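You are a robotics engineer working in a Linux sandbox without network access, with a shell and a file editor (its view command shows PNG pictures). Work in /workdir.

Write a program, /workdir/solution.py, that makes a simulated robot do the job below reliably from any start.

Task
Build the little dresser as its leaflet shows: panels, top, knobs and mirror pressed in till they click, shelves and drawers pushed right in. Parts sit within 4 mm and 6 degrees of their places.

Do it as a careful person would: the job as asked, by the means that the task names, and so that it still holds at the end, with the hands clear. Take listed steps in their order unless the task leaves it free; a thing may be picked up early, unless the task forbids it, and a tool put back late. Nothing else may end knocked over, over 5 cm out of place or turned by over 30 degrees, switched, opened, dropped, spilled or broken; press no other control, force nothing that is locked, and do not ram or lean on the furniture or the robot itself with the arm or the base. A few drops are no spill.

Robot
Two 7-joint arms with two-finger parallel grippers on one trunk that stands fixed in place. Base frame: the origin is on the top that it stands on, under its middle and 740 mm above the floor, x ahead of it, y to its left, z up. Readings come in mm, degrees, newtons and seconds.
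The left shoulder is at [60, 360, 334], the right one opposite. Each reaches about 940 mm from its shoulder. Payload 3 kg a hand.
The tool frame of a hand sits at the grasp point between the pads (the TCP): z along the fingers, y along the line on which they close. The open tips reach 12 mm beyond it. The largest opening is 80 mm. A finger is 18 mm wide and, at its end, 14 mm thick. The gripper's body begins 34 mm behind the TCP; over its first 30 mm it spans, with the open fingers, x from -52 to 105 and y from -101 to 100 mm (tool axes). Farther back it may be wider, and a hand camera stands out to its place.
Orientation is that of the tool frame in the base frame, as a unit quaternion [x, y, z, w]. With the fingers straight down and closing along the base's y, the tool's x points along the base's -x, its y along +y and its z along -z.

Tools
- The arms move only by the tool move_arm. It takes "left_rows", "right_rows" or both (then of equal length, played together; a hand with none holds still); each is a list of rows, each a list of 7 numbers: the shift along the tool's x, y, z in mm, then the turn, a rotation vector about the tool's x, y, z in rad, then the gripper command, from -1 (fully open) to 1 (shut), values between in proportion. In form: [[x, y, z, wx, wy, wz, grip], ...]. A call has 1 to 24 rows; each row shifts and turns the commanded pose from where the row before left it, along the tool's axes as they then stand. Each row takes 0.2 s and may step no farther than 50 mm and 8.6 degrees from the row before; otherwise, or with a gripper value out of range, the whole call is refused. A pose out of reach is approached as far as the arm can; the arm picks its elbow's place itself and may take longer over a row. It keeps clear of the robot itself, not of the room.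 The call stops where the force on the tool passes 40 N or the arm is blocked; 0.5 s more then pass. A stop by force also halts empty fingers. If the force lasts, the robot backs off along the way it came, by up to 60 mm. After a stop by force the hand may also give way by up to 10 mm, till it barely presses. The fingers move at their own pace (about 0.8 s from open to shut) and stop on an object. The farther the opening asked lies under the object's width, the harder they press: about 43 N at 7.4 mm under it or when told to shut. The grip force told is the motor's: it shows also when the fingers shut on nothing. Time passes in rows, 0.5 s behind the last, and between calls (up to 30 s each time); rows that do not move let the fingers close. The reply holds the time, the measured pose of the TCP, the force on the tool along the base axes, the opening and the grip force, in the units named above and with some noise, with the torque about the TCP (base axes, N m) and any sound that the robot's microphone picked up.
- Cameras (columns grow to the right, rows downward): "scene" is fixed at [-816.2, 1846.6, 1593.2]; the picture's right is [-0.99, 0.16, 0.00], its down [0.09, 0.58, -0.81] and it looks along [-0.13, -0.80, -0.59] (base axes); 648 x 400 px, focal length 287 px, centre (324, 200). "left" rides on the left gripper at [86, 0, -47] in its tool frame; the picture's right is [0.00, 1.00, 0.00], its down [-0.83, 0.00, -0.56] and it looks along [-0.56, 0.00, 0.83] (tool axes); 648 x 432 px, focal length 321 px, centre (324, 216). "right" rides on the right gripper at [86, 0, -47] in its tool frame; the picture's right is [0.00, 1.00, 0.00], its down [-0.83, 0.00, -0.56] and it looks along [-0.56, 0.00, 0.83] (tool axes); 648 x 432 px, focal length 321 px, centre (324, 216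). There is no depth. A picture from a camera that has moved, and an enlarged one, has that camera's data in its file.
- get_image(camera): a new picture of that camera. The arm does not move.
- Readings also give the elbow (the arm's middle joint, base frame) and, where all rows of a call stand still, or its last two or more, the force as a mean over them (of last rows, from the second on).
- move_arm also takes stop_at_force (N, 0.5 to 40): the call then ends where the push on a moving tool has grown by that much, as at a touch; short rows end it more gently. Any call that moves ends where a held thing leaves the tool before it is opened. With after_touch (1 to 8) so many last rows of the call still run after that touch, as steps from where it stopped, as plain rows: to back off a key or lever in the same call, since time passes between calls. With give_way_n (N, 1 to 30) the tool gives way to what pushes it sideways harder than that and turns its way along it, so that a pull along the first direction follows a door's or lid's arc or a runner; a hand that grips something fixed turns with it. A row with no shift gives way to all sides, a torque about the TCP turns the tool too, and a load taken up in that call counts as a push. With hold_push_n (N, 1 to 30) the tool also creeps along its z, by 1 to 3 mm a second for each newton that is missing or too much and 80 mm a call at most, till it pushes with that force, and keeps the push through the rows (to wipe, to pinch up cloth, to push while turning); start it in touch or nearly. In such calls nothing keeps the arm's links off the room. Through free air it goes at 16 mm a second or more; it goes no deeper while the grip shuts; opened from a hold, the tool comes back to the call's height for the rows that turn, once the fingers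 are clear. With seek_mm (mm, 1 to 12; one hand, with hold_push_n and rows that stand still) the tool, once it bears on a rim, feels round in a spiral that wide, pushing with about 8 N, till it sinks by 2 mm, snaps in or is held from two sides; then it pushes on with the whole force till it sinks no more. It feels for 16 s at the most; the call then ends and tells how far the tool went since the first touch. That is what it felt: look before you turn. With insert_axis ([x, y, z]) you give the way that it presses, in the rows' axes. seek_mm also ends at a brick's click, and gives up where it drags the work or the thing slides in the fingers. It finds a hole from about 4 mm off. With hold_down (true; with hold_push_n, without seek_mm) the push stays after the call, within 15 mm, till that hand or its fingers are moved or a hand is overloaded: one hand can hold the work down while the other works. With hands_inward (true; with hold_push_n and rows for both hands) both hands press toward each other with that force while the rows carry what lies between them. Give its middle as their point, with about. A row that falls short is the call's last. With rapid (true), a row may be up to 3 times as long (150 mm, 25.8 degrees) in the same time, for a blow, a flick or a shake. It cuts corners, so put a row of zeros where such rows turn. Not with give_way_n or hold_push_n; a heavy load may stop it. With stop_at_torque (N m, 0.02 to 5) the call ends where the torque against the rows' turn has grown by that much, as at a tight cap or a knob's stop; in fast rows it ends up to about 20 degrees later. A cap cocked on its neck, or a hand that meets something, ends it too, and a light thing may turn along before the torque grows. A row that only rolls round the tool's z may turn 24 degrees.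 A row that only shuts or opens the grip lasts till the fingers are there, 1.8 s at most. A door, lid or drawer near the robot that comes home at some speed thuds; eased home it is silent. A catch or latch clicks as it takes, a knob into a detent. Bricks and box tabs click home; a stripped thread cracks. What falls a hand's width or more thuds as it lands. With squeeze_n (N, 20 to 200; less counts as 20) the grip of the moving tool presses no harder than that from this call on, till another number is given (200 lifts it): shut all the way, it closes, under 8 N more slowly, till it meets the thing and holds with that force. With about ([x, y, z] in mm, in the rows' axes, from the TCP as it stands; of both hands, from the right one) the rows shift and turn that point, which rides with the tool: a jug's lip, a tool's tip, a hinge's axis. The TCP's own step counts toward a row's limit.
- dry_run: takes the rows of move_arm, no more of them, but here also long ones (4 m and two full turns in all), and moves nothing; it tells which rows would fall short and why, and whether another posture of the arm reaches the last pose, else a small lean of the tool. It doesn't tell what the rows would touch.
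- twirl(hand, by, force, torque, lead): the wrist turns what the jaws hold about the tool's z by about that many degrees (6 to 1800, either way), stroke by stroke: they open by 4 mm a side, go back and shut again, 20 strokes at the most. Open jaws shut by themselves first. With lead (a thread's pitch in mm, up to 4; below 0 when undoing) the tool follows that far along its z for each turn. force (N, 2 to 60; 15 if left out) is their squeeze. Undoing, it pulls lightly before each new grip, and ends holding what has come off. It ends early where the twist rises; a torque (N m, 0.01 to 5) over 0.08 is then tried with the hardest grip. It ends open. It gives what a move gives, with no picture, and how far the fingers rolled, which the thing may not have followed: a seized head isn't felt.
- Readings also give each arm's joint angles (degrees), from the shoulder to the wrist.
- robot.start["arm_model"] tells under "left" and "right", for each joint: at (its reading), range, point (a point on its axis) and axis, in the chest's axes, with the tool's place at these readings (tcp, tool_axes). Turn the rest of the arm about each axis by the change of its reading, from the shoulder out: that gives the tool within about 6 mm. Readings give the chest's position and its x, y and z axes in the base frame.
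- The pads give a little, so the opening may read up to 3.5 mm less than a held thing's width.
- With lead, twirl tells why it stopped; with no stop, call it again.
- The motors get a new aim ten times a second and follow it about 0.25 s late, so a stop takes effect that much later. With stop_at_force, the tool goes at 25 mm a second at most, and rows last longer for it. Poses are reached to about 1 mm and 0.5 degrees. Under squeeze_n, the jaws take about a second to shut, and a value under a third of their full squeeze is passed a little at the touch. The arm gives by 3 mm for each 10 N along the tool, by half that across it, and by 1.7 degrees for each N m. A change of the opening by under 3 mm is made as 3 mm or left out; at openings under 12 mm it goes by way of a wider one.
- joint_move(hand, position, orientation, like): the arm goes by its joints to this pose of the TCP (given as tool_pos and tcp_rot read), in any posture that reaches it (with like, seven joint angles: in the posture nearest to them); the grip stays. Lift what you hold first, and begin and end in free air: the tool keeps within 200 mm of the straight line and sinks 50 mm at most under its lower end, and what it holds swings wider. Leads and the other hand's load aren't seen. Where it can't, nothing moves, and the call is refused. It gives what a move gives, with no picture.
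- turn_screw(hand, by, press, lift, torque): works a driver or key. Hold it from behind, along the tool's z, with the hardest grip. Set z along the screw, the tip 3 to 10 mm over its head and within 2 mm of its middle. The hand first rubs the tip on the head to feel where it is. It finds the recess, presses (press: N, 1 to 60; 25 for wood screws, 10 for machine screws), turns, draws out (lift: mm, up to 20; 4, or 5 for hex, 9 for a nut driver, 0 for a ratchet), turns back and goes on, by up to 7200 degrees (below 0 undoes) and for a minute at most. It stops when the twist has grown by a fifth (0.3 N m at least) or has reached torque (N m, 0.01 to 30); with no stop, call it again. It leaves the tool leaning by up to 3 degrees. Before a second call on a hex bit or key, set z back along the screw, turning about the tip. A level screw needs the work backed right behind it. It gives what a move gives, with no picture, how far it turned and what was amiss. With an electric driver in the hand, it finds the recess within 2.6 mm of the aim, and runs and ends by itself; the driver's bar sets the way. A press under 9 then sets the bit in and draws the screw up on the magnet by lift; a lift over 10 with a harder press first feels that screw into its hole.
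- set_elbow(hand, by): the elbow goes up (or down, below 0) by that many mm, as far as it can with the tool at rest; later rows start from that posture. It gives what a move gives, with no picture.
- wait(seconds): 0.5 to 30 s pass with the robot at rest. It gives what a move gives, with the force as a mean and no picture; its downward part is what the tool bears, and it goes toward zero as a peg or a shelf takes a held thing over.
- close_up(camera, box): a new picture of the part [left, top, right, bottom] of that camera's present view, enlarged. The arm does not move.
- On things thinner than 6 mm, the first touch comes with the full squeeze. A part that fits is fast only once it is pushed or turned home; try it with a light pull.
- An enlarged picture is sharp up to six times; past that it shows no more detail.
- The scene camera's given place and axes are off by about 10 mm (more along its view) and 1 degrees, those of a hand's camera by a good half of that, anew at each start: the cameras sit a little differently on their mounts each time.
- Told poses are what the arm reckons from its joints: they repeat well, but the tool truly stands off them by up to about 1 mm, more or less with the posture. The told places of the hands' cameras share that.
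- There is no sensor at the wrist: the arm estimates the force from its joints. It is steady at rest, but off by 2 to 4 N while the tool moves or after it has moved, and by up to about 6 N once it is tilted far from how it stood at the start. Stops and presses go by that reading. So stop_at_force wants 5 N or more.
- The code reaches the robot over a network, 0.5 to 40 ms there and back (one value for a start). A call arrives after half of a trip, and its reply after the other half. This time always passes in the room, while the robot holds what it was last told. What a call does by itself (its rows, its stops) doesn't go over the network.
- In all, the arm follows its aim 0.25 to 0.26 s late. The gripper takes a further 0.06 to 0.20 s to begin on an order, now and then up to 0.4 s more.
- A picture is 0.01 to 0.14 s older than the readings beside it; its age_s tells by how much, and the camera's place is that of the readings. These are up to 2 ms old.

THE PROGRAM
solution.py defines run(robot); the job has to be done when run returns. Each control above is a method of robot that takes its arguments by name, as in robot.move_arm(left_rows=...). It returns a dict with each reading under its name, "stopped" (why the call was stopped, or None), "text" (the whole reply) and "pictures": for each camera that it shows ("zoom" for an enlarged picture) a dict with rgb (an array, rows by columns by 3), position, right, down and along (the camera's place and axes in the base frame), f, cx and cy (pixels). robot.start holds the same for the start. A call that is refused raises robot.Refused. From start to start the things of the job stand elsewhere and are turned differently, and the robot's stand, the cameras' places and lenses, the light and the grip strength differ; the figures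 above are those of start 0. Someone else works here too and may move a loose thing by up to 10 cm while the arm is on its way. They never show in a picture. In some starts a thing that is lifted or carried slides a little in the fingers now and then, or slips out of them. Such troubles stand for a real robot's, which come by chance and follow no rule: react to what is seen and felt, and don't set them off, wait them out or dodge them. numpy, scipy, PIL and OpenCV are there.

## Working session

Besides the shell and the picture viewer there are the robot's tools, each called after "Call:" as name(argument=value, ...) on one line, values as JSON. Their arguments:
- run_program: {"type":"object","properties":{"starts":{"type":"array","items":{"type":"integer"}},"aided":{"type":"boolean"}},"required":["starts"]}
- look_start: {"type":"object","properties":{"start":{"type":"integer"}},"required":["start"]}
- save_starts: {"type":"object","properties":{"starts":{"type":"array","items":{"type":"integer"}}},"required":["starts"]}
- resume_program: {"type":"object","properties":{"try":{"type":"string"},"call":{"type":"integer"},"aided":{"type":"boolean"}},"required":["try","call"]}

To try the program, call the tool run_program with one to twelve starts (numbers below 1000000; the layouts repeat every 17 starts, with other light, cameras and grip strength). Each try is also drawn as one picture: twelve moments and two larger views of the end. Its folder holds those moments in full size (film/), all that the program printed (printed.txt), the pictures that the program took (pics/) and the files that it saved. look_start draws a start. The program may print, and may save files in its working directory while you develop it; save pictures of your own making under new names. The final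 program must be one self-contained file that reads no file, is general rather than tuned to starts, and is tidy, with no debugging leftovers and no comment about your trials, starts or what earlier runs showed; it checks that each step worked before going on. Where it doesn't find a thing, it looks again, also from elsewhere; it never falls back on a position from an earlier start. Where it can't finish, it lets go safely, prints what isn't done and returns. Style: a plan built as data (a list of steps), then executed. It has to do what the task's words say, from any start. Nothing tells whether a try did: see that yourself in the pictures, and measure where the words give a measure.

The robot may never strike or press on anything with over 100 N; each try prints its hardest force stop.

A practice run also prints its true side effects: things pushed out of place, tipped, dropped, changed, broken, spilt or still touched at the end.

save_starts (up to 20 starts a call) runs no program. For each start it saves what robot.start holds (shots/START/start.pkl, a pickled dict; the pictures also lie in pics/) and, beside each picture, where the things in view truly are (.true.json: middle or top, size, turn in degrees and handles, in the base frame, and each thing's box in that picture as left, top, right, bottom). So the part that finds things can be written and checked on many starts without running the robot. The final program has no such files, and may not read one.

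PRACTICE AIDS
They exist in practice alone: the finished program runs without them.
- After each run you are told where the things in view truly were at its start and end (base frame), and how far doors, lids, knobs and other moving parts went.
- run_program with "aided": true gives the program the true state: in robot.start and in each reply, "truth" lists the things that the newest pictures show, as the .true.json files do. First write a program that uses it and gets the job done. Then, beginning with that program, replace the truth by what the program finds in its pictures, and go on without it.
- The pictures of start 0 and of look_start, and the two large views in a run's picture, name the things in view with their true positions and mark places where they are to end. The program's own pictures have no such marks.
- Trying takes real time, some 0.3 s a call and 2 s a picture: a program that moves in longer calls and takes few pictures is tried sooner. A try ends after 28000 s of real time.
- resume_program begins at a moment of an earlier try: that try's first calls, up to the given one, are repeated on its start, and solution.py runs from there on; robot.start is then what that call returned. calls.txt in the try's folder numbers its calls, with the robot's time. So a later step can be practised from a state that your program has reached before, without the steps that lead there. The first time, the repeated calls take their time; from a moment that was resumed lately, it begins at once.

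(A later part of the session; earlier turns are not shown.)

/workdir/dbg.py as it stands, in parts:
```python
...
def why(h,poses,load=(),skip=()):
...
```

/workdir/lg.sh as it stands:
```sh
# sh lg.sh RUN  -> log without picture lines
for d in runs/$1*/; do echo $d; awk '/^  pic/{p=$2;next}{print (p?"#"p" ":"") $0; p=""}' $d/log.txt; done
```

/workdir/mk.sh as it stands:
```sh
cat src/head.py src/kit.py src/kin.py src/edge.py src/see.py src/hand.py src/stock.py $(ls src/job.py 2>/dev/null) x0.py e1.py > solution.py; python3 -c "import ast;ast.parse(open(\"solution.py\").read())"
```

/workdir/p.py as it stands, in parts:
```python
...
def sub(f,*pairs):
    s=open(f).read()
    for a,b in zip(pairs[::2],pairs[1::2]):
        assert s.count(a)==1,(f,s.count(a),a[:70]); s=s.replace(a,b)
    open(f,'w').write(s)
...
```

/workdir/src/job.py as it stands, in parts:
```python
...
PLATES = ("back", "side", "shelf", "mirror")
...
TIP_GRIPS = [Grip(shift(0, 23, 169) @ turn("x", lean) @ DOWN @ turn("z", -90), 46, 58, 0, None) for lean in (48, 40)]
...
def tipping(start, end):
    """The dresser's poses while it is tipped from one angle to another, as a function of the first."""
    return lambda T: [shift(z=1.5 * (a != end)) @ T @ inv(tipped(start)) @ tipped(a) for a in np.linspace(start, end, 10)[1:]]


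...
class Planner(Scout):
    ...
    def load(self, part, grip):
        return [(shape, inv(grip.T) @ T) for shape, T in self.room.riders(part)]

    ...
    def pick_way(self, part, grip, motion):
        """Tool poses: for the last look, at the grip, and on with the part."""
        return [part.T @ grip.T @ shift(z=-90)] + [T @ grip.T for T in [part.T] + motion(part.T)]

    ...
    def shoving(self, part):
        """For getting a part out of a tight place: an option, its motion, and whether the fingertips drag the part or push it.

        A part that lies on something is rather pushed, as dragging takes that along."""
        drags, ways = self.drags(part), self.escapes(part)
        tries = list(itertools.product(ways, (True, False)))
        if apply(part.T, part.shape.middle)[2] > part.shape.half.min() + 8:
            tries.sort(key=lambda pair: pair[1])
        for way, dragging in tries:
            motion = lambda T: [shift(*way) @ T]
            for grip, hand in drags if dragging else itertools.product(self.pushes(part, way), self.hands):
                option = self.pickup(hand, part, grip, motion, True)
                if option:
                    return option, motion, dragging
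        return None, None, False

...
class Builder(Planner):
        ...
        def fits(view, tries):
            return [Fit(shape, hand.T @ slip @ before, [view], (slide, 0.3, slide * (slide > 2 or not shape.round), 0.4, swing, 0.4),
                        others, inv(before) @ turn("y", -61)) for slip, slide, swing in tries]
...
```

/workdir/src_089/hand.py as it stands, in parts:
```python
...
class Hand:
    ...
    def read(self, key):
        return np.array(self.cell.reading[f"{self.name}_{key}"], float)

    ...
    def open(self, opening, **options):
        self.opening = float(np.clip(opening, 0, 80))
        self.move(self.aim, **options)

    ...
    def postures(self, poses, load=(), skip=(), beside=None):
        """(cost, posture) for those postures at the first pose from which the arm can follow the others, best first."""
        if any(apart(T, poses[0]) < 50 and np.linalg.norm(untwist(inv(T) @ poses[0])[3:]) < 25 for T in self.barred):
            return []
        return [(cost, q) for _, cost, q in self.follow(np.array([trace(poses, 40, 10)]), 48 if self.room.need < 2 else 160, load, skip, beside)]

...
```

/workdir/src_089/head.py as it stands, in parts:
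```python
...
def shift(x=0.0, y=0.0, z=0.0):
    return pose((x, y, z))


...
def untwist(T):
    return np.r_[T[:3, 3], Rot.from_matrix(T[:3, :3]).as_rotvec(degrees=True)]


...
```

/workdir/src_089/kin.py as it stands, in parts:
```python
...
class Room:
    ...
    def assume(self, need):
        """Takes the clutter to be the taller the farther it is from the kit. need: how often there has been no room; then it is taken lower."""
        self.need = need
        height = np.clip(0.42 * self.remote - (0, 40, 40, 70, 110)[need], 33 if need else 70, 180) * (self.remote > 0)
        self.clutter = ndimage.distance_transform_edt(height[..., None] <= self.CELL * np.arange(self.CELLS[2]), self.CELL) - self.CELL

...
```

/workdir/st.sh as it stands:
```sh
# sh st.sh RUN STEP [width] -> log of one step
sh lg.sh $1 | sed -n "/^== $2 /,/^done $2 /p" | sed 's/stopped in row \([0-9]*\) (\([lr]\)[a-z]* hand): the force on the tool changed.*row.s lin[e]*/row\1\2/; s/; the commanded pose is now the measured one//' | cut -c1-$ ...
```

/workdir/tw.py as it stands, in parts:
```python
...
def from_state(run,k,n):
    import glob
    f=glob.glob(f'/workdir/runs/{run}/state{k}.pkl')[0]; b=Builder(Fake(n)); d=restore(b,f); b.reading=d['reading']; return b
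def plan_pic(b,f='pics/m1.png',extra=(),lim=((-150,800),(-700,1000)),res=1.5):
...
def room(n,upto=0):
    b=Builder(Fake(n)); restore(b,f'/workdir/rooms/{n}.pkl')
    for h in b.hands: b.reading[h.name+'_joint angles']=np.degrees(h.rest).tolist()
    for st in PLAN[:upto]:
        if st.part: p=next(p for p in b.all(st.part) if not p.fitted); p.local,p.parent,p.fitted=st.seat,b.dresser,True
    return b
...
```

View /workdir/pics/m1.png

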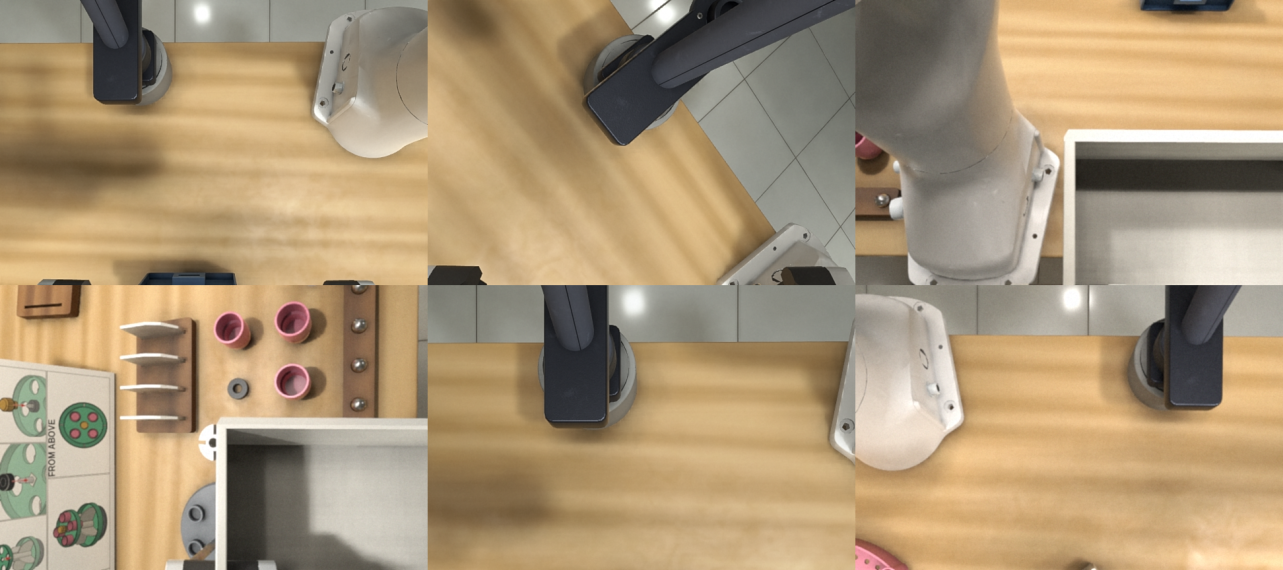

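View /workdir/runs/093_start129/film.png

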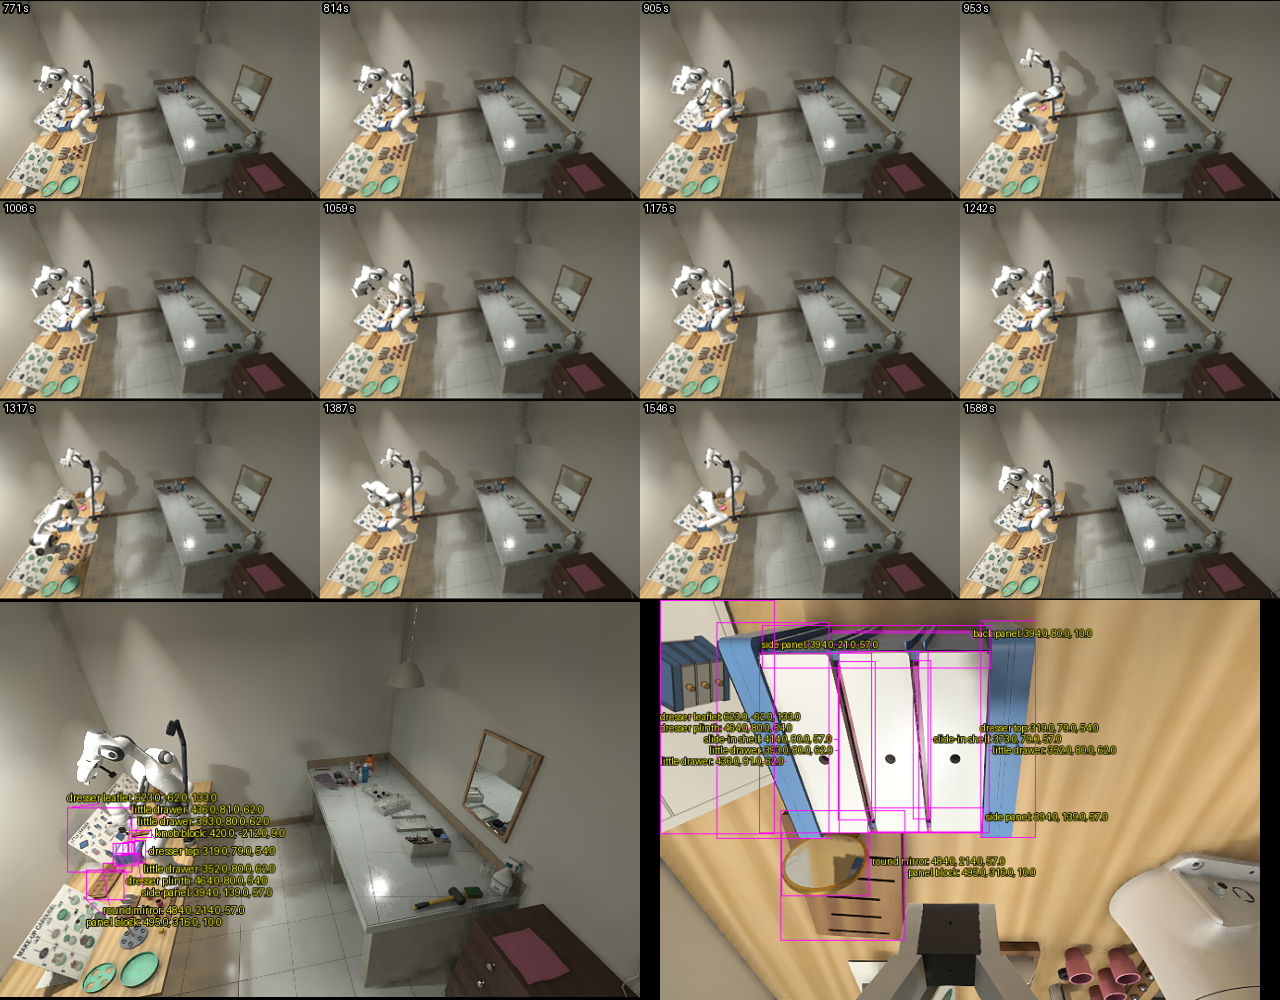

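```bash
cd /workdir && python3 - <<'E'
from p import *
sub('src/job.py','''        tries = list(itertools.product(ways, (True, False)))
''','''        tries = list(itertools.product(ways, (True, False) if part.name in PLATES else (False, True)))
''')
E
echo '{"last":99}' > cfg.json; sh mk.sh; rm -rf src_094; cp -r src src_094; du -sh runs; df -h . | tail -1
```

```text
24G	runs
/dev/vda        252G   26G   56G  32% /
```

Call:
run_program(starts=[138,139,140,141,142,143,144,145,146,147,148,149])

```text
start 138: the program ran to its end; ended at 1423 s after 1131 calls; force stops 0; side effects: none; picture: runs/094_start138/film.png
truly, at the start (base frame, mm): dresser plinth middle [301.0, 79.0, 9.0], turned 1.0 degrees; slide-in shelf middle [512.0, 288.0, 49.0], turned 19.0 degrees; slide-in shelf middle [526.0, 249.0, 49.0], turned 19.0 degrees; little drawer middle [268.0, -94.0, 19.0], turned 154.0 degrees; little drawer middle [430.0, -75.0, 19.0], turned 177.0 degrees; little drawer middle [237.0, -247.0, 19.0], turned 170.0 degrees; back panel middle [472.0, 404.0, 80.0], turned 19.0 degrees; side panel middle [485.0, 365.0, 80.0], turned -71.0 degrees; side panel middle [499.0, 327.0, 80.0], turned -71.0 degrees; dresser top middle [302.0, 274.0, 14.0], turned 79.0 degrees; drawer knob middle [467.0, -235.0, 8.0], turned 145.0 degrees; round mirror middle [539.0, 211.0, 57.0], turned 19.0 degrees; dresser leaflet middle [620.0, -88.0, 133.0], turned -91.0 degrees; panel block middle [505.0, 307.0, 10.0], turned -71.0 degrees; knob block middle [422.0, -205.0, 9.0], turned -83.0 degrees; dish divider middle [265.0, 495.0, 35.0], turned -180.0 degrees
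truly, at the end (base frame, mm): dresser plinth middle [441.0, 80.0, 9.0], turned 90.0 degrees; back panel middle [397.0, 80.0, 79.0], turned -90.0 degrees; side panel middle [444.0, 139.0, 79.0], turned -90.0 degrees; side panel middle [444.0, 21.0, 79.0], turned -90.0 degrees; dresser top middle [441.0, 80.0, 154.0], turned 90.0 degrees; drawer knob middle [497.0, 79.0, 121.0], turned -90.0 degrees; round mirror middle [417.0, 80.0, 206.0], turned -90.0 degrees
press the top on: the right arm was stopped on its way
press the top on: the top is not where it was
push drawer 2 in: something keeps the fingers from the drawer
push drawer 2 in: the drawer is not where it was
push drawer 2 in: the right arm does not get there
press knob 2 in: the left arm was stopped on its way
press knob 2 in: the knob is not where it was
press knob 3 in: no grip gets the knob to its place

start 139: the program ran to its end; ended at 1192 s after 1033 calls; force stops 0; side effects: none; picture: runs/094_start139/film.png
truly, at the start (base frame, mm): dresser plinth middle [233.0, 89.0, 9.0], turned -98.0 degrees; slide-in shelf middle [446.0, 232.0, 49.0], turned -4.0 degrees; slide-in shelf middle [443.0, 191.0, 49.0], turned -4.0 degrees; little drawer middle [200.0, -77.0, 19.0], turned -175.0 degrees; little drawer middle [442.0, -45.0, 19.0], turned 166.0 degrees; little drawer middle [210.0, -226.0, 19.0], turned -152.0 degrees; back panel middle [455.0, 355.0, 80.0], turned -4.0 degrees; side panel middle [452.0, 314.0, 80.0], turned -94.0 degrees; side panel middle [449.0, 273.0, 80.0], turned -94.0 degrees; dresser top middle [278.0, 279.0, 14.0], turned -78.0 degrees; round mirror middle [440.0, 150.0, 57.0], turned -4.0 degrees; dresser leaflet middle [641.0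, -51.0, 133.0], turned -89.0 degrees; dish divider middle [265.0, 495.0, 35.0], turned -180.0 degrees; panel block middle [447.0, 253.0, 10.0], turned -94.0 degrees; dish divider middle [265.0, 535.0, 35.0], turned -180.0 degrees; dish divider middle [265.0, 575.0, 35.0], turned -180.0 degrees
truly, at the end (base frame, mm): dresser plinth middle [328.0, 63.0, 9.0], turned 74.0 degrees; slide-in shelf middle [331.0, 63.0, 100.0], turned 74.0 degrees; slide-in shelf middle [331.0, 63.0, 58.0], turned 74.0 degrees; little drawer middle [337.0, 60.0, 121.0], turned 74.0 degrees; little drawer middle [336.0, 61.0, 79.0], turned 74.0 degrees; little drawer middle [336.0, 62.0, 37.0], turned 74.0 degrees; back panel middle [286.0, 75.0, 79.0], turned 74.0 degrees; side panel middle [347.0, 119.0, 79.0], turned 74.0 degrees; side panel middle [315.0, 6.0, 79.0], turned -106.0 degrees; dresser top middle [328.0, 63.0, 154.0], turned 74.0 degrees; drawer knob middle [383.0, 47.0, 121.0], turned -106.0 degrees; drawer knob middle [382.0, 48.0, 79.0], turned 74.0 degrees; round mirror middle [305.0, 70.0, 206.0], turned -106.0 degrees
push drawer 3 in: the drawer is not where it was
stand the dresser up: the plinth has shifted

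start 140: the program ran to its end; ended at 1259 s after 1043 calls; force stops 0; side effects: none; picture: runs/094_start140/film.png
truly, at the start (base frame, mm): dresser plinth middle [341.0, 462.0, 9.0], turned 151.0 degrees; slide-in shelf middle [497.0, 671.0, 49.0], turned -8.0 degrees; slide-in shelf middle [492.0, 630.0, 49.0], turned -8.0 degrees; little drawer middle [236.0, 303.0, 19.0], turned 180.0 degrees; little drawer middle [444.0, 301.0, 19.0], turned 179.0 degrees; little drawer middle [284.0, 149.0, 19.0], turned -179.0 degrees; back panel middle [514.0, 793.0, 80.0], turned -8.0 degrees; side panel middle [508.0, 752.0, 80.0], turned -98.0 degrees; side panel middle [503.0, 712.0, 80.0], turned -98.0 degrees; dresser top middle [182.0, 661.0, 14.0], turned -104.0 degrees; drawer knob middle [384.0, 176.0, 20.0], turned -90.0 degrees; drawer knob middle [451.0, 125.0, 8.0], turned -118.0 degrees; drawer knob middle [512.0, 86.0, 8.0], turned 35.0 degrees; round mirror middle [486.0, 590.0, 57.0], turned -8.0 degrees; white corner tray middle [469.0, -40.0, 15.0], turned -90.0 degrees; knob block middle [434.0, 176.0, 9.0], turned -90.0 degrees
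truly, at the end (base frame, mm): dresser plinth middle [225.0, 780.0, 9.0], turned -105.0 degrees; little drawer middle [217.0, 781.0, 79.0], turned -105.0 degrees; little drawer middle [217.0, 782.0, 121.0], turned -105.0 degrees; little drawer middle [217.0, 781.0, 37.0], turned -105.0 degrees; back panel middle [267.0, 768.0, 79.0], turned -105.0 degrees; side panel middle [206.0, 723.0, 79.0], turned -105.0 degrees; side panel middle [237.0, 837.0, 79.0], turned 75.0 degrees; dresser top middle [225.0, 780.0, 154.0], turned -105.0 degrees; round mirror middle [248.0, 773.0, 206.0], turned 75.0 degrees
press the right side in: the side has slid in the fingers
push drawer 3 in: the drawer has slid in the fingers
press knob 3 in: no grip gets the knob to its place

start 141: the program ran to its end; ended at 1216 s after 1008 calls; force stops 0; side effects: none; picture: runs/094_start141/film.png
truly, at the start (base frame, mm): dresser plinth middle [319.0, 146.0, 9.0], turned -29.0 degrees; slide-in shelf middle [460.0, 395.0, 49.0], turned 29.0 degrees; slide-in shelf middle [480.0, 359.0, 49.0], turned 29.0 degrees; little drawer middle [262.0, -20.0, 19.0], turned 178.0 degrees; little drawer middle [423.0, 1.0, 19.0], turned -176.0 degrees; back panel middle [401.0, 503.0, 80.0], turned 29.0 degrees; side panel middle [421.0, 467.0, 80.0], turned -61.0 degrees; side panel middle [440.0, 431.0, 80.0], turned -61.0 degrees; dresser top middle [233.0, 455.0, 14.0], turned 167.0 degrees; round mirror middle [499.0, 323.0, 57.0], turned 29.0 degrees; dresser leaflet middle [622.0, 15.0, 133.0], turned -88.0 degrees; panel block middle [450.0, 413.0, 10.0], turned -61.0 degrees; dish divider middle [265.0, 595.0, 35.0], turned -180.0 degrees; dish divider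 middle [265.0, 635.0, 35.0], turned -180.0 degrees; dish divider middle [265.0, 675.0, 35.0], turned -180.0 degrees; knob block middle [430.0, -130.0, 9.0], turned -90.0 degrees
truly, at the end (base frame, mm): dresser plinth middle [335.0, 138.0, 9.0], turned 89.0 degrees; little drawer middle [342.0, 138.0, 121.0], turned 90.0 degrees; little drawer middle [342.0, 138.0, 37.0], turned 89.0 degrees; little drawer middle [342.0, 138.0, 79.0], turned 89.0 degrees; back panel middle [291.0, 138.0, 79.0], turned 90.0 degrees; side panel middle [338.0, 197.0, 79.0], turned 90.0 degrees; side panel middle [337.0, 79.0, 79.0], turned -90.0 degrees; dresser top middle [335.0, 138.0, 154.0], turned 90.0 degrees; drawer knob middle [390.0, 138.0, 79.0], turned -91.0 degrees; drawer knob middle [390.0, 138.0, 121.0], turned -90.0 degrees; drawer knob middle [390.0, 138.0, 37.0], turned -91.0 degrees; round mirror middle [311.0, 138.0, 206.0], turned -91.0 degrees
stand the dresser up: no hand can tip the dresser
stand the dresser up: no hand can tip the dresser

start 142: the program ran to its end; ended at 1084 s after 900 calls; force stops 0; side effects: none; picture: runs/094_start142/film.png
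truly, at the start (base frame, mm): dresser plinth middle [295.0, 139.0, 9.0], turned -120.0 degrees; slide-in shelf middle [495.0, 375.0, 49.0], turned -1.0 degrees; slide-in shelf middle [494.0, 334.0, 49.0], turned -1.0 degrees; little drawer middle [425.0, -14.0, 19.0], turned -180.0 degrees; back panel middle [497.0, 498.0, 80.0], turned -1.0 degrees; side panel middle [497.0, 457.0, 80.0], turned -91.0 degrees; side panel middle [496.0, 416.0, 80.0], turned -91.0 degrees; dresser top middle [265.0, 412.0, 14.0], turned 26.0 degrees; round mirror middle [494.0, 293.0, 57.0], turned -1.0 degrees; dresser leaflet middle [626.0, 31.0, 133.0], turned -90.0 degrees; panel block middle [495.0, 396.0, 10.0], turned -91.0 degrees; dish divider middle [265.0, 595.0, 35.0], turned -180.0 degrees; dish divider middle [265.0, 635.0, 35.0], turned -180.0 degrees; knob block middle [421.0, -137.0, 9.0], turned -126.0 degrees; dish divider middle [265.0, 675.0, 35.0], turned -180.0 degrees; divider block middle [265.0, 655.0, 9.0], turned -90.0 degrees
truly, at the end (base frame, mm): dresser plinth middle [394.0, 140.0, 9.0], turned 91.0 degrees; slide-in shelf middle [396.0, 139.0, 100.0], turned -89.0 degrees; little drawer middle [402.0, 140.0, 121.0], turned 91.0 degrees; little drawer middle [402.0, 139.0, 79.0], turned 91.0 degrees; little drawer middle [402.0, 140.0, 37.0], turned 91.0 degrees; back panel middle [350.0, 139.0, 79.0], turned 91.0 degrees; side panel middle [396.0, 199.0, 79.0], turned 91.0 degrees; side panel middle [398.0, 81.0, 79.0], turned 91.0 degrees; dresser top middle [394.0, 140.0, 154.0], turned 91.0 degrees; round mirror middle [370.0, 139.0, 206.0], turned -89.0 degrees

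start 143: the program ran to its end; ended at 1176 s after 931 calls; force stops 0; side effects: none; picture: runs/094_start143/film.png
truly, at the start (base frame, mm): dresser plinth middle [238.0, 113.0, 9.0], turned 44.0 degrees; slide-in shelf middle [441.0, 237.0, 49.0], turned -3.0 degrees; slide-in shelf middle [439.0, 196.0, 49.0], turned -3.0 degrees; little drawer middle [200.0, -88.0, 19.0], turned 155.0 degrees; little drawer middle [420.0, -116.0, 19.0], turned -178.0 degrees; little drawer middle [228.0, -253.0, 19.0], turned 167.0 degrees; back panel middle [447.0, 360.0, 80.0], turned -3.0 degrees; side panel middle [445.0, 319.0, 80.0], turned -93.0 degrees; side panel middle [443.0, 278.0, 80.0], turned -93.0 degrees; dresser top middle [233.0, 328.0, 14.0], turned -71.0 degrees; drawer knob middle [477.0, -292.0, 8.0], turned -1.0 degrees; round mirror middle [438.0, 155.0, 57.0], turned -3.0 degrees; dresser leaflet middle [646.0, -77.0, 133.0], turned -91.0 degrees; panel block middle [442.0, 257.0, 10.0], turned -93.0 degrees; dish divider middle [265.0, 495.0, 35.0], turned -180.0 degrees; dish divider middle [265.0, 535.0, 35.0], turned -180.0 degrees
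truly, at the end (base frame, mm): dresser plinth middle [420.0, 1.0, 9.0], turned -60.0 degrees; slide-in shelf middle [418.0, 0.0, 58.0], turned 120.0 degrees; slide-in shelf middle [418.0, -1.0, 100.0], turned -60.0 degrees; little drawer middle [413.0, -3.0, 37.0], turned -60.0 degrees; little drawer middle [413.0, -3.0, 121.0], turned -60.0 degrees; little drawer middle [413.0, -3.0, 79.0], turned -60.0 degrees; side panel middle [446.0, -52.0, 79.0], turned 119.0 degrees; side panel middle [388.0, 51.0, 79.0], turned -60.0 degrees; dresser top middle [420.0, 1.0, 154.0], turned -60.0 degrees; drawer knob middle [372.0, -26.0, 37.0], turned -60.0 degrees; drawer knob middle [372.0, -27.0, 79.0], turned 120.0 degrees; drawer knob middle [372.0, -27.0, 121.0], turned 120.0 degrees; round mirror middle [441.0, 13.0, 206.0], turned -60.0 degrees
press the top on: the right arm does not get there
press the mirror in: no grip gets the mirror to its place

start 144: the program ran to its end; ended at 1290 s after 1063 calls; force stops 0; side effects: none; picture: runs/094_start144/film.png
truly, at the start (base frame, mm): dresser plinth middle [373.0, 94.0, 9.0], turned 28.0 degrees; slide-in shelf middle [465.0, 300.0, 49.0], turned 15.0 degrees; slide-in shelf middle [476.0, 260.0, 49.0], turned 15.0 degrees; little drawer middle [264.0, -89.0, 19.0], turned 149.0 degrees; little drawer middle [436.0, -121.0, 19.0], turned 177.0 degrees; little drawer middle [229.0, -240.0, 19.0], turned -157.0 degrees; back panel middle [434.0, 419.0, 80.0], turned 15.0 degrees; side panel middle [445.0, 379.0, 80.0], turned -75.0 degrees; side panel middle [455.0, 340.0, 80.0], turned -75.0 degrees; dresser top middle [262.0, 284.0, 14.0], turned -22.0 degrees; round mirror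 middle [486.0, 221.0, 57.0], turned 15.0 degrees; dresser leaflet middle [628.0, -66.0, 133.0], turned -89.0 degrees; panel block middle [460.0, 320.0, 10.0], turned -75.0 degrees; knob block middle [430.0, -230.0, 9.0], turned -90.0 degrees; dish divider middle [265.0, 495.0, 35.0], turned -180.0 degrees; dish divider middle [265.0, 535.0, 35.0], turned -180.0 degrees
truly, at the end (base frame, mm): dresser plinth middle [418.0, 42.0, 9.0], turned 75.0 degrees; slide-in shelf middle [421.0, 41.0, 100.0], turned 75.0 degrees; slide-in shelf middle [421.0, 42.0, 58.0], turned 75.0 degrees; little drawer middle [426.0, 41.0, 79.0], turned 75.0 degrees; little drawer middle [427.0, 40.0, 121.0], turned 75.0 degrees; little drawer middle [426.0, 41.0, 37.0], turned 75.0 degrees; back panel middle [376.0, 53.0, 79.0], turned 75.0 degrees; side panel middle [437.0, 98.0, 79.0], turned 75.0 degrees; side panel middle [406.0, -16.0, 79.0], turned -105.0 degrees; dresser top middle [418.0, 42.0, 154.0], turned 75.0 degrees; drawer knob middle [472.0, 28.0, 37.0], turned -105.0 degrees; drawer knob middle [472.0, 29.0, 79.0], turned 75.0 degrees; drawer knob middle [473.0, 27.0, 121.0], turned -105.0 degrees; round mirror middle [395.0, 48.0, 206.0], turned -105.0 degrees
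push drawer 2 in: the drawer is not where it was

start 145: the program ran to its end; ended at 1193 s after 983 calls; force stops 0; side effects: none; picture: runs/094_start145/film.png
truly, at the start (base frame, mm): dresser plinth middle [247.0, 50.0, 9.0], turned -59.0 degrees; slide-in shelf middle [490.0, 270.0, 49.0], turned 6.0 degrees; slide-in shelf middle [494.0, 230.0, 49.0], turned 6.0 degrees; little drawer middle [263.0, -112.0, 19.0], turned 166.0 degrees; little drawer middle [415.0, -60.0, 19.0], turned 176.0 degrees; little drawer middle [238.0, -267.0, 19.0], turned 175.0 degrees; back panel middle [478.0, 393.0, 80.0], turned 6.0 degrees; side panel middle [482.0, 352.0, 80.0], turned -84.0 degrees; side panel middle [486.0, 311.0, 80.0], turned -84.0 degrees; dresser top middle [305.0, 320.0, 14.0], turned -27.0 degrees; drawer knob middle [482.0, -201.0, 8.0], turned 120.0 degrees; round mirror middle [498.0, 189.0, 57.0], turned 6.0 degrees; dresser leaflet middle [627.0, -95.0, 133.0], turned -88.0 degrees; panel block middle [488.0, 291.0, 10.0], turned -84.0 degrees; dish divider middle [265.0, 495.0, 35.0], turned -180.0 degrees; dish divider middle [265.0, 535.0, 35.0], turned -180.0 degrees
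truly, at the end (base frame, mm): dresser plinth middle [332.0, 101.0, 9.0], turned 90.0 degrees; little drawer middle [340.0, 101.0, 37.0], turned 90.0 degrees; little drawer middle [340.0, 102.0, 121.0], turned 90.0 degrees; little drawer middle [340.0, 102.0, 79.0], turned 90.0 degrees; back panel middle [288.0, 101.0, 79.0], turned 90.0 degrees; side panel middle [335.0, 42.0, 79.0], turned -89.0 degrees; dresser top middle [332.0, 101.0, 154.0], turned 90.0 degrees; drawer knob middle [388.0, 102.0, 37.0], turned 90.0 degrees; drawer knob middle [388.0, 102.0, 79.0], turned 90.0 degrees; round mirror middle [308.0, 101.0, 206.0], turned -90.0 degrees
press knob 2 in: no grip gets the knob to its place

start 146: the program ran to its end; ended at 1257 s after 1040 calls; force stops 0; side effects: none; picture: runs/094_start146/film.png
truly, at the start (base frame, mm): dresser plinth middle [393.0, 31.0, 9.0], turned -24.0 degrees; slide-in shelf middle [493.0, 295.0, 49.0], turned -6.0 degrees; slide-in shelf middle [488.0, 255.0, 49.0], turned -6.0 degrees; little drawer middle [411.0, -113.0, 19.0], turned -179.0 degrees; back panel middle [506.0, 418.0, 80.0], turned -6.0 degrees; side panel middle [502.0, 377.0, 80.0], turned -96.0 degrees; side panel middle [497.0, 336.0, 80.0], turned -96.0 degrees; dresser top middle [305.0, 214.0, 14.0], turned 17.0 degrees; drawer knob middle [483.0, -268.0, 8.0], turned 122.0 degrees; round mirror middle [484.0, 214.0, 57.0], turned -6.0 degrees; dresser leaflet middle [623.0, -61.0, 133.0], turned -92.0 degrees; panel block middle [495.0, 316.0, 10.0], turned -96.0 degrees; knob block middle [420.0, -212.0, 9.0], turned -86.0 degrees; dish divider middle [265.0, 495.0, 35.0], turned -180.0 degrees; dish divider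 middle [265.0, 535.0, 35.0], turned -180.0 degrees
truly, at the end (base frame, mm): dresser plinth middle [411.0, 79.0, 9.0], turned 90.0 degrees; slide-in shelf middle [414.0, 79.0, 58.0], turned 90.0 degrees; slide-in shelf middle [415.0, 79.0, 100.0], turned -90.0 degrees; little drawer middle [420.0, 79.0, 121.0], turned 90.0 degrees; little drawer middle [419.0, 79.0, 79.0], turned 90.0 degrees; little drawer middle [419.0, 79.0, 37.0], turned 90.0 degrees; back panel middle [367.0, 79.0, 79.0], turned 90.0 degrees; side panel middle [414.0, 20.0, 79.0], turned -90.0 degrees; side panel middle [415.0, 138.0, 79.0], turned -90.0 degrees; dresser top middle [411.0, 79.0, 154.0], turned 90.0 degrees; drawer knob middle [467.0, 79.0, 79.0], turned -90.0 degrees; drawer knob middle [467.0, 79.0, 37.0], turned -90.0 degrees; drawer knob middle [468.0, 79.0, 121.0], turned -90.0 degrees; round mirror middle [387.0, 79.0, 206.0], turned -90.0 degrees

start 147: the program ran to its end; ended at 1295 s after 1096 calls; force stops 0; side effects: none; picture: runs/094_start147/film.png
truly, at the start (base frame, mm): dresser plinth middle [425.0, 92.0, 9.0], turned 173.0 degrees; slide-in shelf middle [491.0, 294.0, 49.0], turned 10.0 degrees; slide-in shelf middle [499.0, 253.0, 49.0], turned 10.0 degrees; little drawer middle [166.0, 7.0, 19.0], turned -178.0 degrees; little drawer middle [441.0, -81.0, 19.0], turned 173.0 degrees; little drawer middle [184.0, -165.0, 19.0], turned -152.0 degrees; back panel middle [470.0, 415.0, 80.0], turned 10.0 degrees; side panel middle [477.0, 374.0, 80.0], turned -80.0 degrees; side panel middle [484.0, 334.0, 80.0], turned -80.0 degrees; dresser top middle [209.0, 195.0, 14.0], turned -72.0 degrees; round mirror middle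 [506.0, 213.0, 57.0], turned 10.0 degrees; dresser leaflet middle [644.0, -65.0, 133.0], turned -90.0 degrees; panel block middle [488.0, 314.0, 10.0], turned -80.0 degrees; dish divider middle [265.0, 495.0, 35.0], turned -180.0 degrees; dish divider middle [265.0, 535.0, 35.0], turned -180.0 degrees; carousel leaflet middle [458.0, 750.0, 133.0], turned -90.0 degrees
truly, at the end (base frame, mm): dresser plinth middle [429.0, 83.0, 9.0], turned 90.0 degrees; slide-in shelf middle [433.0, 83.0, 100.0], turned 90.0 degrees; slide-in shelf middle [432.0, 83.0, 58.0], turned 90.0 degrees; little drawer middle [437.0, 83.0, 37.0], turned 90.0 degrees; little drawer middle [437.0, 83.0, 79.0], turned 90.0 degrees; little drawer middle [438.0, 83.0, 121.0], turned 90.0 degrees; back panel middle [385.0, 83.0, 79.0], turned -90.0 degrees; side panel middle [432.0, 142.0, 79.0], turned 90.0 degrees; side panel middle [433.0, 24.0, 79.0], turned -90.0 degrees; dresser top middle [429.0, 83.0, 154.0], turned 90.0 degrees; drawer knob middle [486.0, 83.0, 121.0], turned 90.0 degrees; drawer knob middle [485.0, 84.0, 37.0], turned -90.0 degrees; drawer knob middle [485.0, 83.0, 79.0], turned 90.0 degrees; round mirror middle [405.0, 83.0, 206.0], turned -90.0 degrees
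push drawer 2 in: the right arm was stopped on its way
push drawer 2 in: the drawer is not where it was
push drawer 3 in: the right hand did not get where it should
push drawer 3 in: the drawer is not where it was
stand the dresser up: the plinth has shifted

start 148: the program ran to its end; ended at 1339 s after 1100 calls; force stops 0; side effects: none; picture: runs/094_start148/film.png
truly, at the start (base frame, mm): dresser plinth middle [308.0, 28.0, 9.0], turned -176.0 degrees; slide-in shelf middle [561.0, 278.0, 49.0], turned 10.0 degrees; slide-in shelf middle [568.0, 238.0, 49.0], turned 10.0 degrees; little drawer middle [265.0, -123.0, 19.0], turned 177.0 degrees; little drawer middle [444.0, -106.0, 19.0], turned 180.0 degrees; little drawer middle [220.0, -247.0, 19.0], turned -165.0 degrees; back panel middle [541.0, 400.0, 80.0], turned 10.0 degrees; side panel middle [548.0, 359.0, 80.0], turned -80.0 degrees; side panel middle [555.0, 319.0, 80.0], turned -80.0 degrees; dresser top middle [290.0, 281.0, 14.0], turned 31.0 degrees; round mirror middle [575.0, 198.0, 57.0], turned 10.0 degrees; dresser leaflet middle [631.0, -103.0, 133.0], turned -89.0 degrees; panel block middle [558.0, 299.0, 10.0], turned -80.0 degrees; knob block middle [424.0, -223.0, 9.0], turned -87.0 degrees; white corner tray middle [469.0, -440.0, 15.0], turned -90.0 degrees; dish divider middle [265.0, 495.0, 35.0], turned -180.0 degrees
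truly, at the end (base frame, mm): dresser plinth middle [371.0, 81.0, 9.0], turned 89.0 degrees; slide-in shelf middle [375.0, 81.0, 100.0], turned -91.0 degrees; slide-in shelf middle [374.0, 81.0, 58.0], turned 89.0 degrees; little drawer middle [379.0, 81.0, 37.0], turned 89.0 degrees; little drawer middle [379.0, 81.0, 79.0], turned 89.0 degrees; little drawer middle [379.0, 81.0, 121.0], turned 89.0 degrees; back panel middle [327.0, 81.0, 79.0], turned -91.0 degrees; side panel middle [374.0, 22.0, 79.0], turned -90.0 degrees; side panel middle [375.0, 140.0, 79.0], turned 89.0 degrees; dresser top middle [371.0, 81.0, 154.0], turned 90.0 degrees; drawer knob middle [427.0, 81.0, 37.0], turned 89.0 degrees; drawer knob middle [427.0, 80.0, 79.0], turned -91.0 degrees; drawer knob middle [427.0, 81.0, 121.0], turned -91.0 degrees; round mirror middle [347.0, 81.0, 206.0], turned 90.0 degrees
push drawer 2 in: the drawer is not where it was

start 149: the program ran to its end; ended at 1279 s after 1065 calls; force stops 0; side effects: none; picture: runs/094_start149/film.png
truly, at the start (base frame, mm): dresser plinth middle [427.0, 76.0, 9.0], turned -165.0 degrees; slide-in shelf middle [403.0, 280.0, 49.0], turned -14.0 degrees; slide-in shelf middle [394.0, 240.0, 49.0], turned -14.0 degrees; little drawer middle [250.0, -77.0, 19.0], turned 153.0 degrees; little drawer middle [421.0, -67.0, 19.0], turned 173.0 degrees; little drawer middle [181.0, -214.0, 19.0], turned -179.0 degrees; back panel middle [432.0, 399.0, 80.0], turned -14.0 degrees; side panel middle [422.0, 359.0, 80.0], turned -104.0 degrees; side panel middle [413.0, 320.0, 80.0], turned -104.0 degrees; dresser top middle [164.0, 99.0, 14.0], turned 44.0 degrees; drawer knob middle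 [513.0, -268.0, 8.0], turned -162.0 degrees; round mirror middle [384.0, 200.0, 57.0], turned -14.0 degrees; dresser leaflet middle [644.0, -65.0, 133.0], turned -90.0 degrees; knob block middle [424.0, -221.0, 9.0], turned -88.0 degrees; panel block middle [408.0, 300.0, 10.0], turned -104.0 degrees
truly, at the end (base frame, mm): dresser plinth middle [399.0, 61.0, 9.0], turned 15.0 degrees; slide-in shelf middle [400.0, 58.0, 58.0], turned -165.0 degrees; slide-in shelf middle [400.0, 58.0, 100.0], turned 15.0 degrees; little drawer middle [401.0, 53.0, 37.0], turned 15.0 degrees; little drawer middle [402.0, 53.0, 121.0], turned 15.0 degrees; little drawer middle [401.0, 53.0, 79.0], turned 15.0 degrees; side panel middle [457.0, 73.0, 79.0], turned 15.0 degrees; side panel middle [343.0, 43.0, 79.0], turned -165.0 degrees; dresser top middle [399.0, 61.0, 154.0], turned 15.0 degrees; drawer knob middle [414.0, 7.0, 79.0], turned -165.0 degrees; drawer knob middle [414.0, 7.0, 121.0], turned -165.0 degrees; round mirror middle [393.0, 84.0, 206.0], turned -166.0 degrees
press the mirror in: no grip gets the mirror to its place
```

```bash
cd /workdir && for s in 139:11 144:10 148:10 138:10 141:15; do echo "--- $s"; sh st.sh 094_start${s%:*} ${s#*:} 140 | grep -B4 -A2 "TROUBLE" | head -24; done
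```

```text
--- 139:11
== 11 push drawer 3 in
carry drawer left 11.41 [50.0 27.0 -26.4 80.2 -80.2 61.5] [242.1 -95.2 88.9 -0.0 -0.0 -105.0]
#77 measure drawer 0.16 [-0.7 -6.5 0.1 -0.0 0.0 -0.1]
TROUBLE the drawer is not where it was
#81 again drawer [202.5 -148.5 0.0] 4 0.80 285.61 [200.1 -98.7 -0.1 5.1 -125.1 -124.8]
carry drawer left 6.54 [-50.0 28.0 -32.0 96.2 96.2 -46.9] [226.9 -106.9 88.9 -0.0 -0.0 -135.0]
--- 144:10
set down [-0.4 0.8 0.6 -0.2 -0.5 -0.1]
#64 measure drawer 0.75 [-0.6 -0.2 0.1 0.0 0.0 -0.1]
carry drawer left 6.34 [-50.0 28.0 -44.0 100.8 100.8 -41.8] [280.0 -101.5 88.9 0.0 0.0 180.0]
#65 measure drawer 0.14 [14.9 -14.4 -0.2 -0.0 -0.0 0.2]
TROUBLE the drawer is not where it was
#69 again drawer [306.5 -103.5 0.0] 4 0.79 269.14 [324.7 -68.6 0.1 29.3 110.3 110.6]
carry drawer left 6.01 [-50.0 27.0 -44.4 69.3 -69.3 69.3] [282.2 -81.5 0.0 29.6 110.4 110.4]
--- 148:10
set down [0.5 -0.1 0.1 -0.1 -0.1 0.2]
#64 measure drawer 0.86 [0.3 -0.1 0.4 0.0 0.0 0.2]
carry drawer right 9.87 [-50.0 27.0 -26.4 80.2 -80.2 61.5] [404.8 -42.1 88.9 0.0 0.0 165.0]
#65 measure drawer 0.18 [-2.9 -7.3 0.1 -0.0 -0.0 0.1]
TROUBLE the drawer is not where it was
#69 again drawer [321.8 -126.4 0.0] 4 0.63 149.06 [364.4 -100.8 -2.0 52.7 91.1 90.8]
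carry drawer left 6.55 [-50.0 28.0 -32.0 96.2 -96.2 46.9] [375.2 -62.1 88.9 -0.0 -0.0 -165.0]
--- 138:10
== 10 push drawer 2 in
carry drawer right 10.03 [50.0 27.0 -44.4 80.2 -80.2 61.5] [296.0 -89.2 88.9 0.0 0.0 60.0]
#66 measure drawer 0.85 [-0.5 0.7 -0.1 -0.0 -0.0 0.0]
  STOP 680.90 row4r 10 [-29.6 66.4 74.3 149.3 -78.0 71.8 -132.8] [224.7 -67.2 43.2 144.6 91.0 -19.1] [-0.4 0.7 0.6]
TROUBLE something keeps the fingers from the drawer
carry drawer right 9.56 [50.0 27.0 -26.4 80.2 -80.2 61.5] [296.0 -89.2 88.9 0.0 0.0 60.0]
#67 measure drawer 0.11 [-2.5 -9.8 0.0 0.0 0.0 1.5]
TROUBLE the drawer is not where it was
#71 again drawer [238.6 -35.7 0.0] 4 0.75 237.28 [259.1 -0.4 1.0 24.8 113.4 113.2]
carry drawer right 10.39 [50.0 27.0 -26.4 80.2 -80.2 61.5] [296.0 -89.2 88.9 0.0 0.0 60.0]
#72 measure drawer 0.84 [-0.1 0.7 0.1 0.0 -0.0 0.2]
grip drawer right 2.50 [0.2 -0.8 -0.7 0.2 0.1 0.0]
TROUBLE the right arm does not get there
#73 in hand drawer 0.91 [0.2 -0.2 -0.2 -0.0 0.2 -0.1]
carry drawer right 4.85 [49.8 27.5 -26.3 80.3 -80.4 61.5] [264.0 -90.7 88.9 -0.0 -0.0 -120.0]
--- 141:15
== 15 stand the dresser up
TROUBLE no hand can tip the dresser
TROUBLE no hand can tip the dresser
#106 measure plinth 0.85 [-0.7 -0.4 -0.1 0.0 0.0 -0.2]
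grip plinth right 45.80 [-0.3 0.7 0.4 0.2 -0.2 -0.0]
```

```bash
cd /workdir && sh st.sh 094_start141 5 140 | head; sh st.sh 094_start141 6 140 | head; cat > t25.py <<'E'
exec(open('off.py').read())
b=from_state('094_start141',15,141%17); d=b.dresser
print(untwist(d.T).round(1))
for need in (0,1,2):
    b.room.assume(need)
    for h in b.hands:
        for g in TIP_GRIPS:
            way=b.pick_way(d,g,tipping(90,0)); way+=[way[-1]@shift(z=-105)]
            print(need,h.name,round(h.fits(way[:2],g.opening,[d]),1),round(h.fits(way[1:],g.opening,[d],skip=[d]),1),len(h.postures(way,b.load(d,g),[d])))
b.room.assume(0)
for g in TIP_GRIPS:
    way=b.pick_way(d,g,tipping(90,0)); way+=[way[-1]@shift(z=-105)]
    why(b.hands[1],way,b.load(d,g),[d])
plan_pic(b)
E
timeout 200 python3 t25.py; sed -n 659,672p src/job.py; grep -l "no hand can tip" runs/0[789]*/printed.txt
```

```text
== 5 stand the dresser where there is room
carry plinth right 8.24 [0.0 24.0 168.0 -127.3 127.3 0.0] [340.0 140.0 0.0 0.0 0.0 90.0]
#44 measure plinth 0.89 [0.7 1.4 0.4 0.0 -0.0 0.0]
grip plinth right 45.80 [0.2 -0.0 0.0 0.0 -0.0 -0.0]
#45 in hand plinth 0.83 [0.3 -0.1 0.1 -0.1 0.1 -0.0]
  STOP 420.10 row5r 10 [46.4 16.1 16.6 124.2 -6.5 40.8 -112.4] [315.8 140.1 169.8 179.9 -0.4 -0.7] [0.4 -0.4 -1.9]
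set down [-0.6 1.0 1.6 0.3 0.3 -0.2]
#46 measure plinth 0.90 [-0.2 -0.3 0.6 0.0 -0.0 -0.2]
done 5 True clock 423.00 cpu 9.46
== 6 lay the dresser on its back
#47 measure plinth 0.87 [-0.0 -0.5 -0.2 -0.0 0.0 -0.0]
grip plinth right 45.80 [-0.1 0.1 -0.1 0.2 0.0 0.2]
tipped [0.1 -0.2 0.7]
#48 measure plinth 0.80 [0.7 -0.8 -0.1 -0.1 -0.1 -0.1]
done 6 True clock 461.70 cpu 8.33
[394.1 139.5  54.3 -69.6 -69.   69.3]
0 left 2.6 17.0 0
0 left 2.5 17.3 0
0 right 2.6 17.0 5
0 right 2.5 17.3 0
1 left 2.6 17.0 0
1 left 2.5 17.3 0
1 right 2.6 17.0 3
1 right 2.5 17.3 0
2 left 2.6 17.0 0
2 left 2.5 17.3 0
2 right 2.6 17.0 11
2 right 2.5 17.3 0
right [29, 29, 29, 29, 29, 29, 29, 29, 29, 29, 29, 29, 28, 27, 22, 22, 22, 21, 21, 21, 20, 20, 19, 17]
   room [45. 45. 45. 45. 45. 45. 45. 45.] own [7.43 6.18 3.73 3.98 3.78 3.23 8.79 8.3 ] noload [7.43 6.18 3.73 3.98 3.78 3.23 8.79 8.3 ]
right [30, 30, 30, 30, 30, 30, 30, 30, 30, 29, 29, 29, 29, 26, 23, 21, 20, 20, 20, 20, 18, 18, 16, 16]
   room [45.   45.   45.   44.49 45.   45.   44.49 44.49] own [-13.22 -12.95 -10.57  -9.71 -11.46 -12.25  -8.27  -9.18] noload [-13.22 -12.95 -10.57  -9.71 -11.46 -12.25  -8.27  -9.18]
        return True

    def shunt(self, part):
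        """Slides the lying dresser away from a part. Tells whether there was a way."""
        dresser = self.dresser
        option, motion = self.shunting(part)
        if option:
            log("shunt", (motion(HERE)[0])[:3, 3])
            self.grasp(option, dresser, motion)
            option.hand.move(*motion(option.hand.aim), step=8, stop_at_force=22)
            dresser.put(bedded(self.room.whole(dresser), dresser.T, 10, 10))
            self.leave_dresser(option.hand)
        return bool(option)

runs/083_start89/printed.txt
runs/094_start141/printed.txt
```

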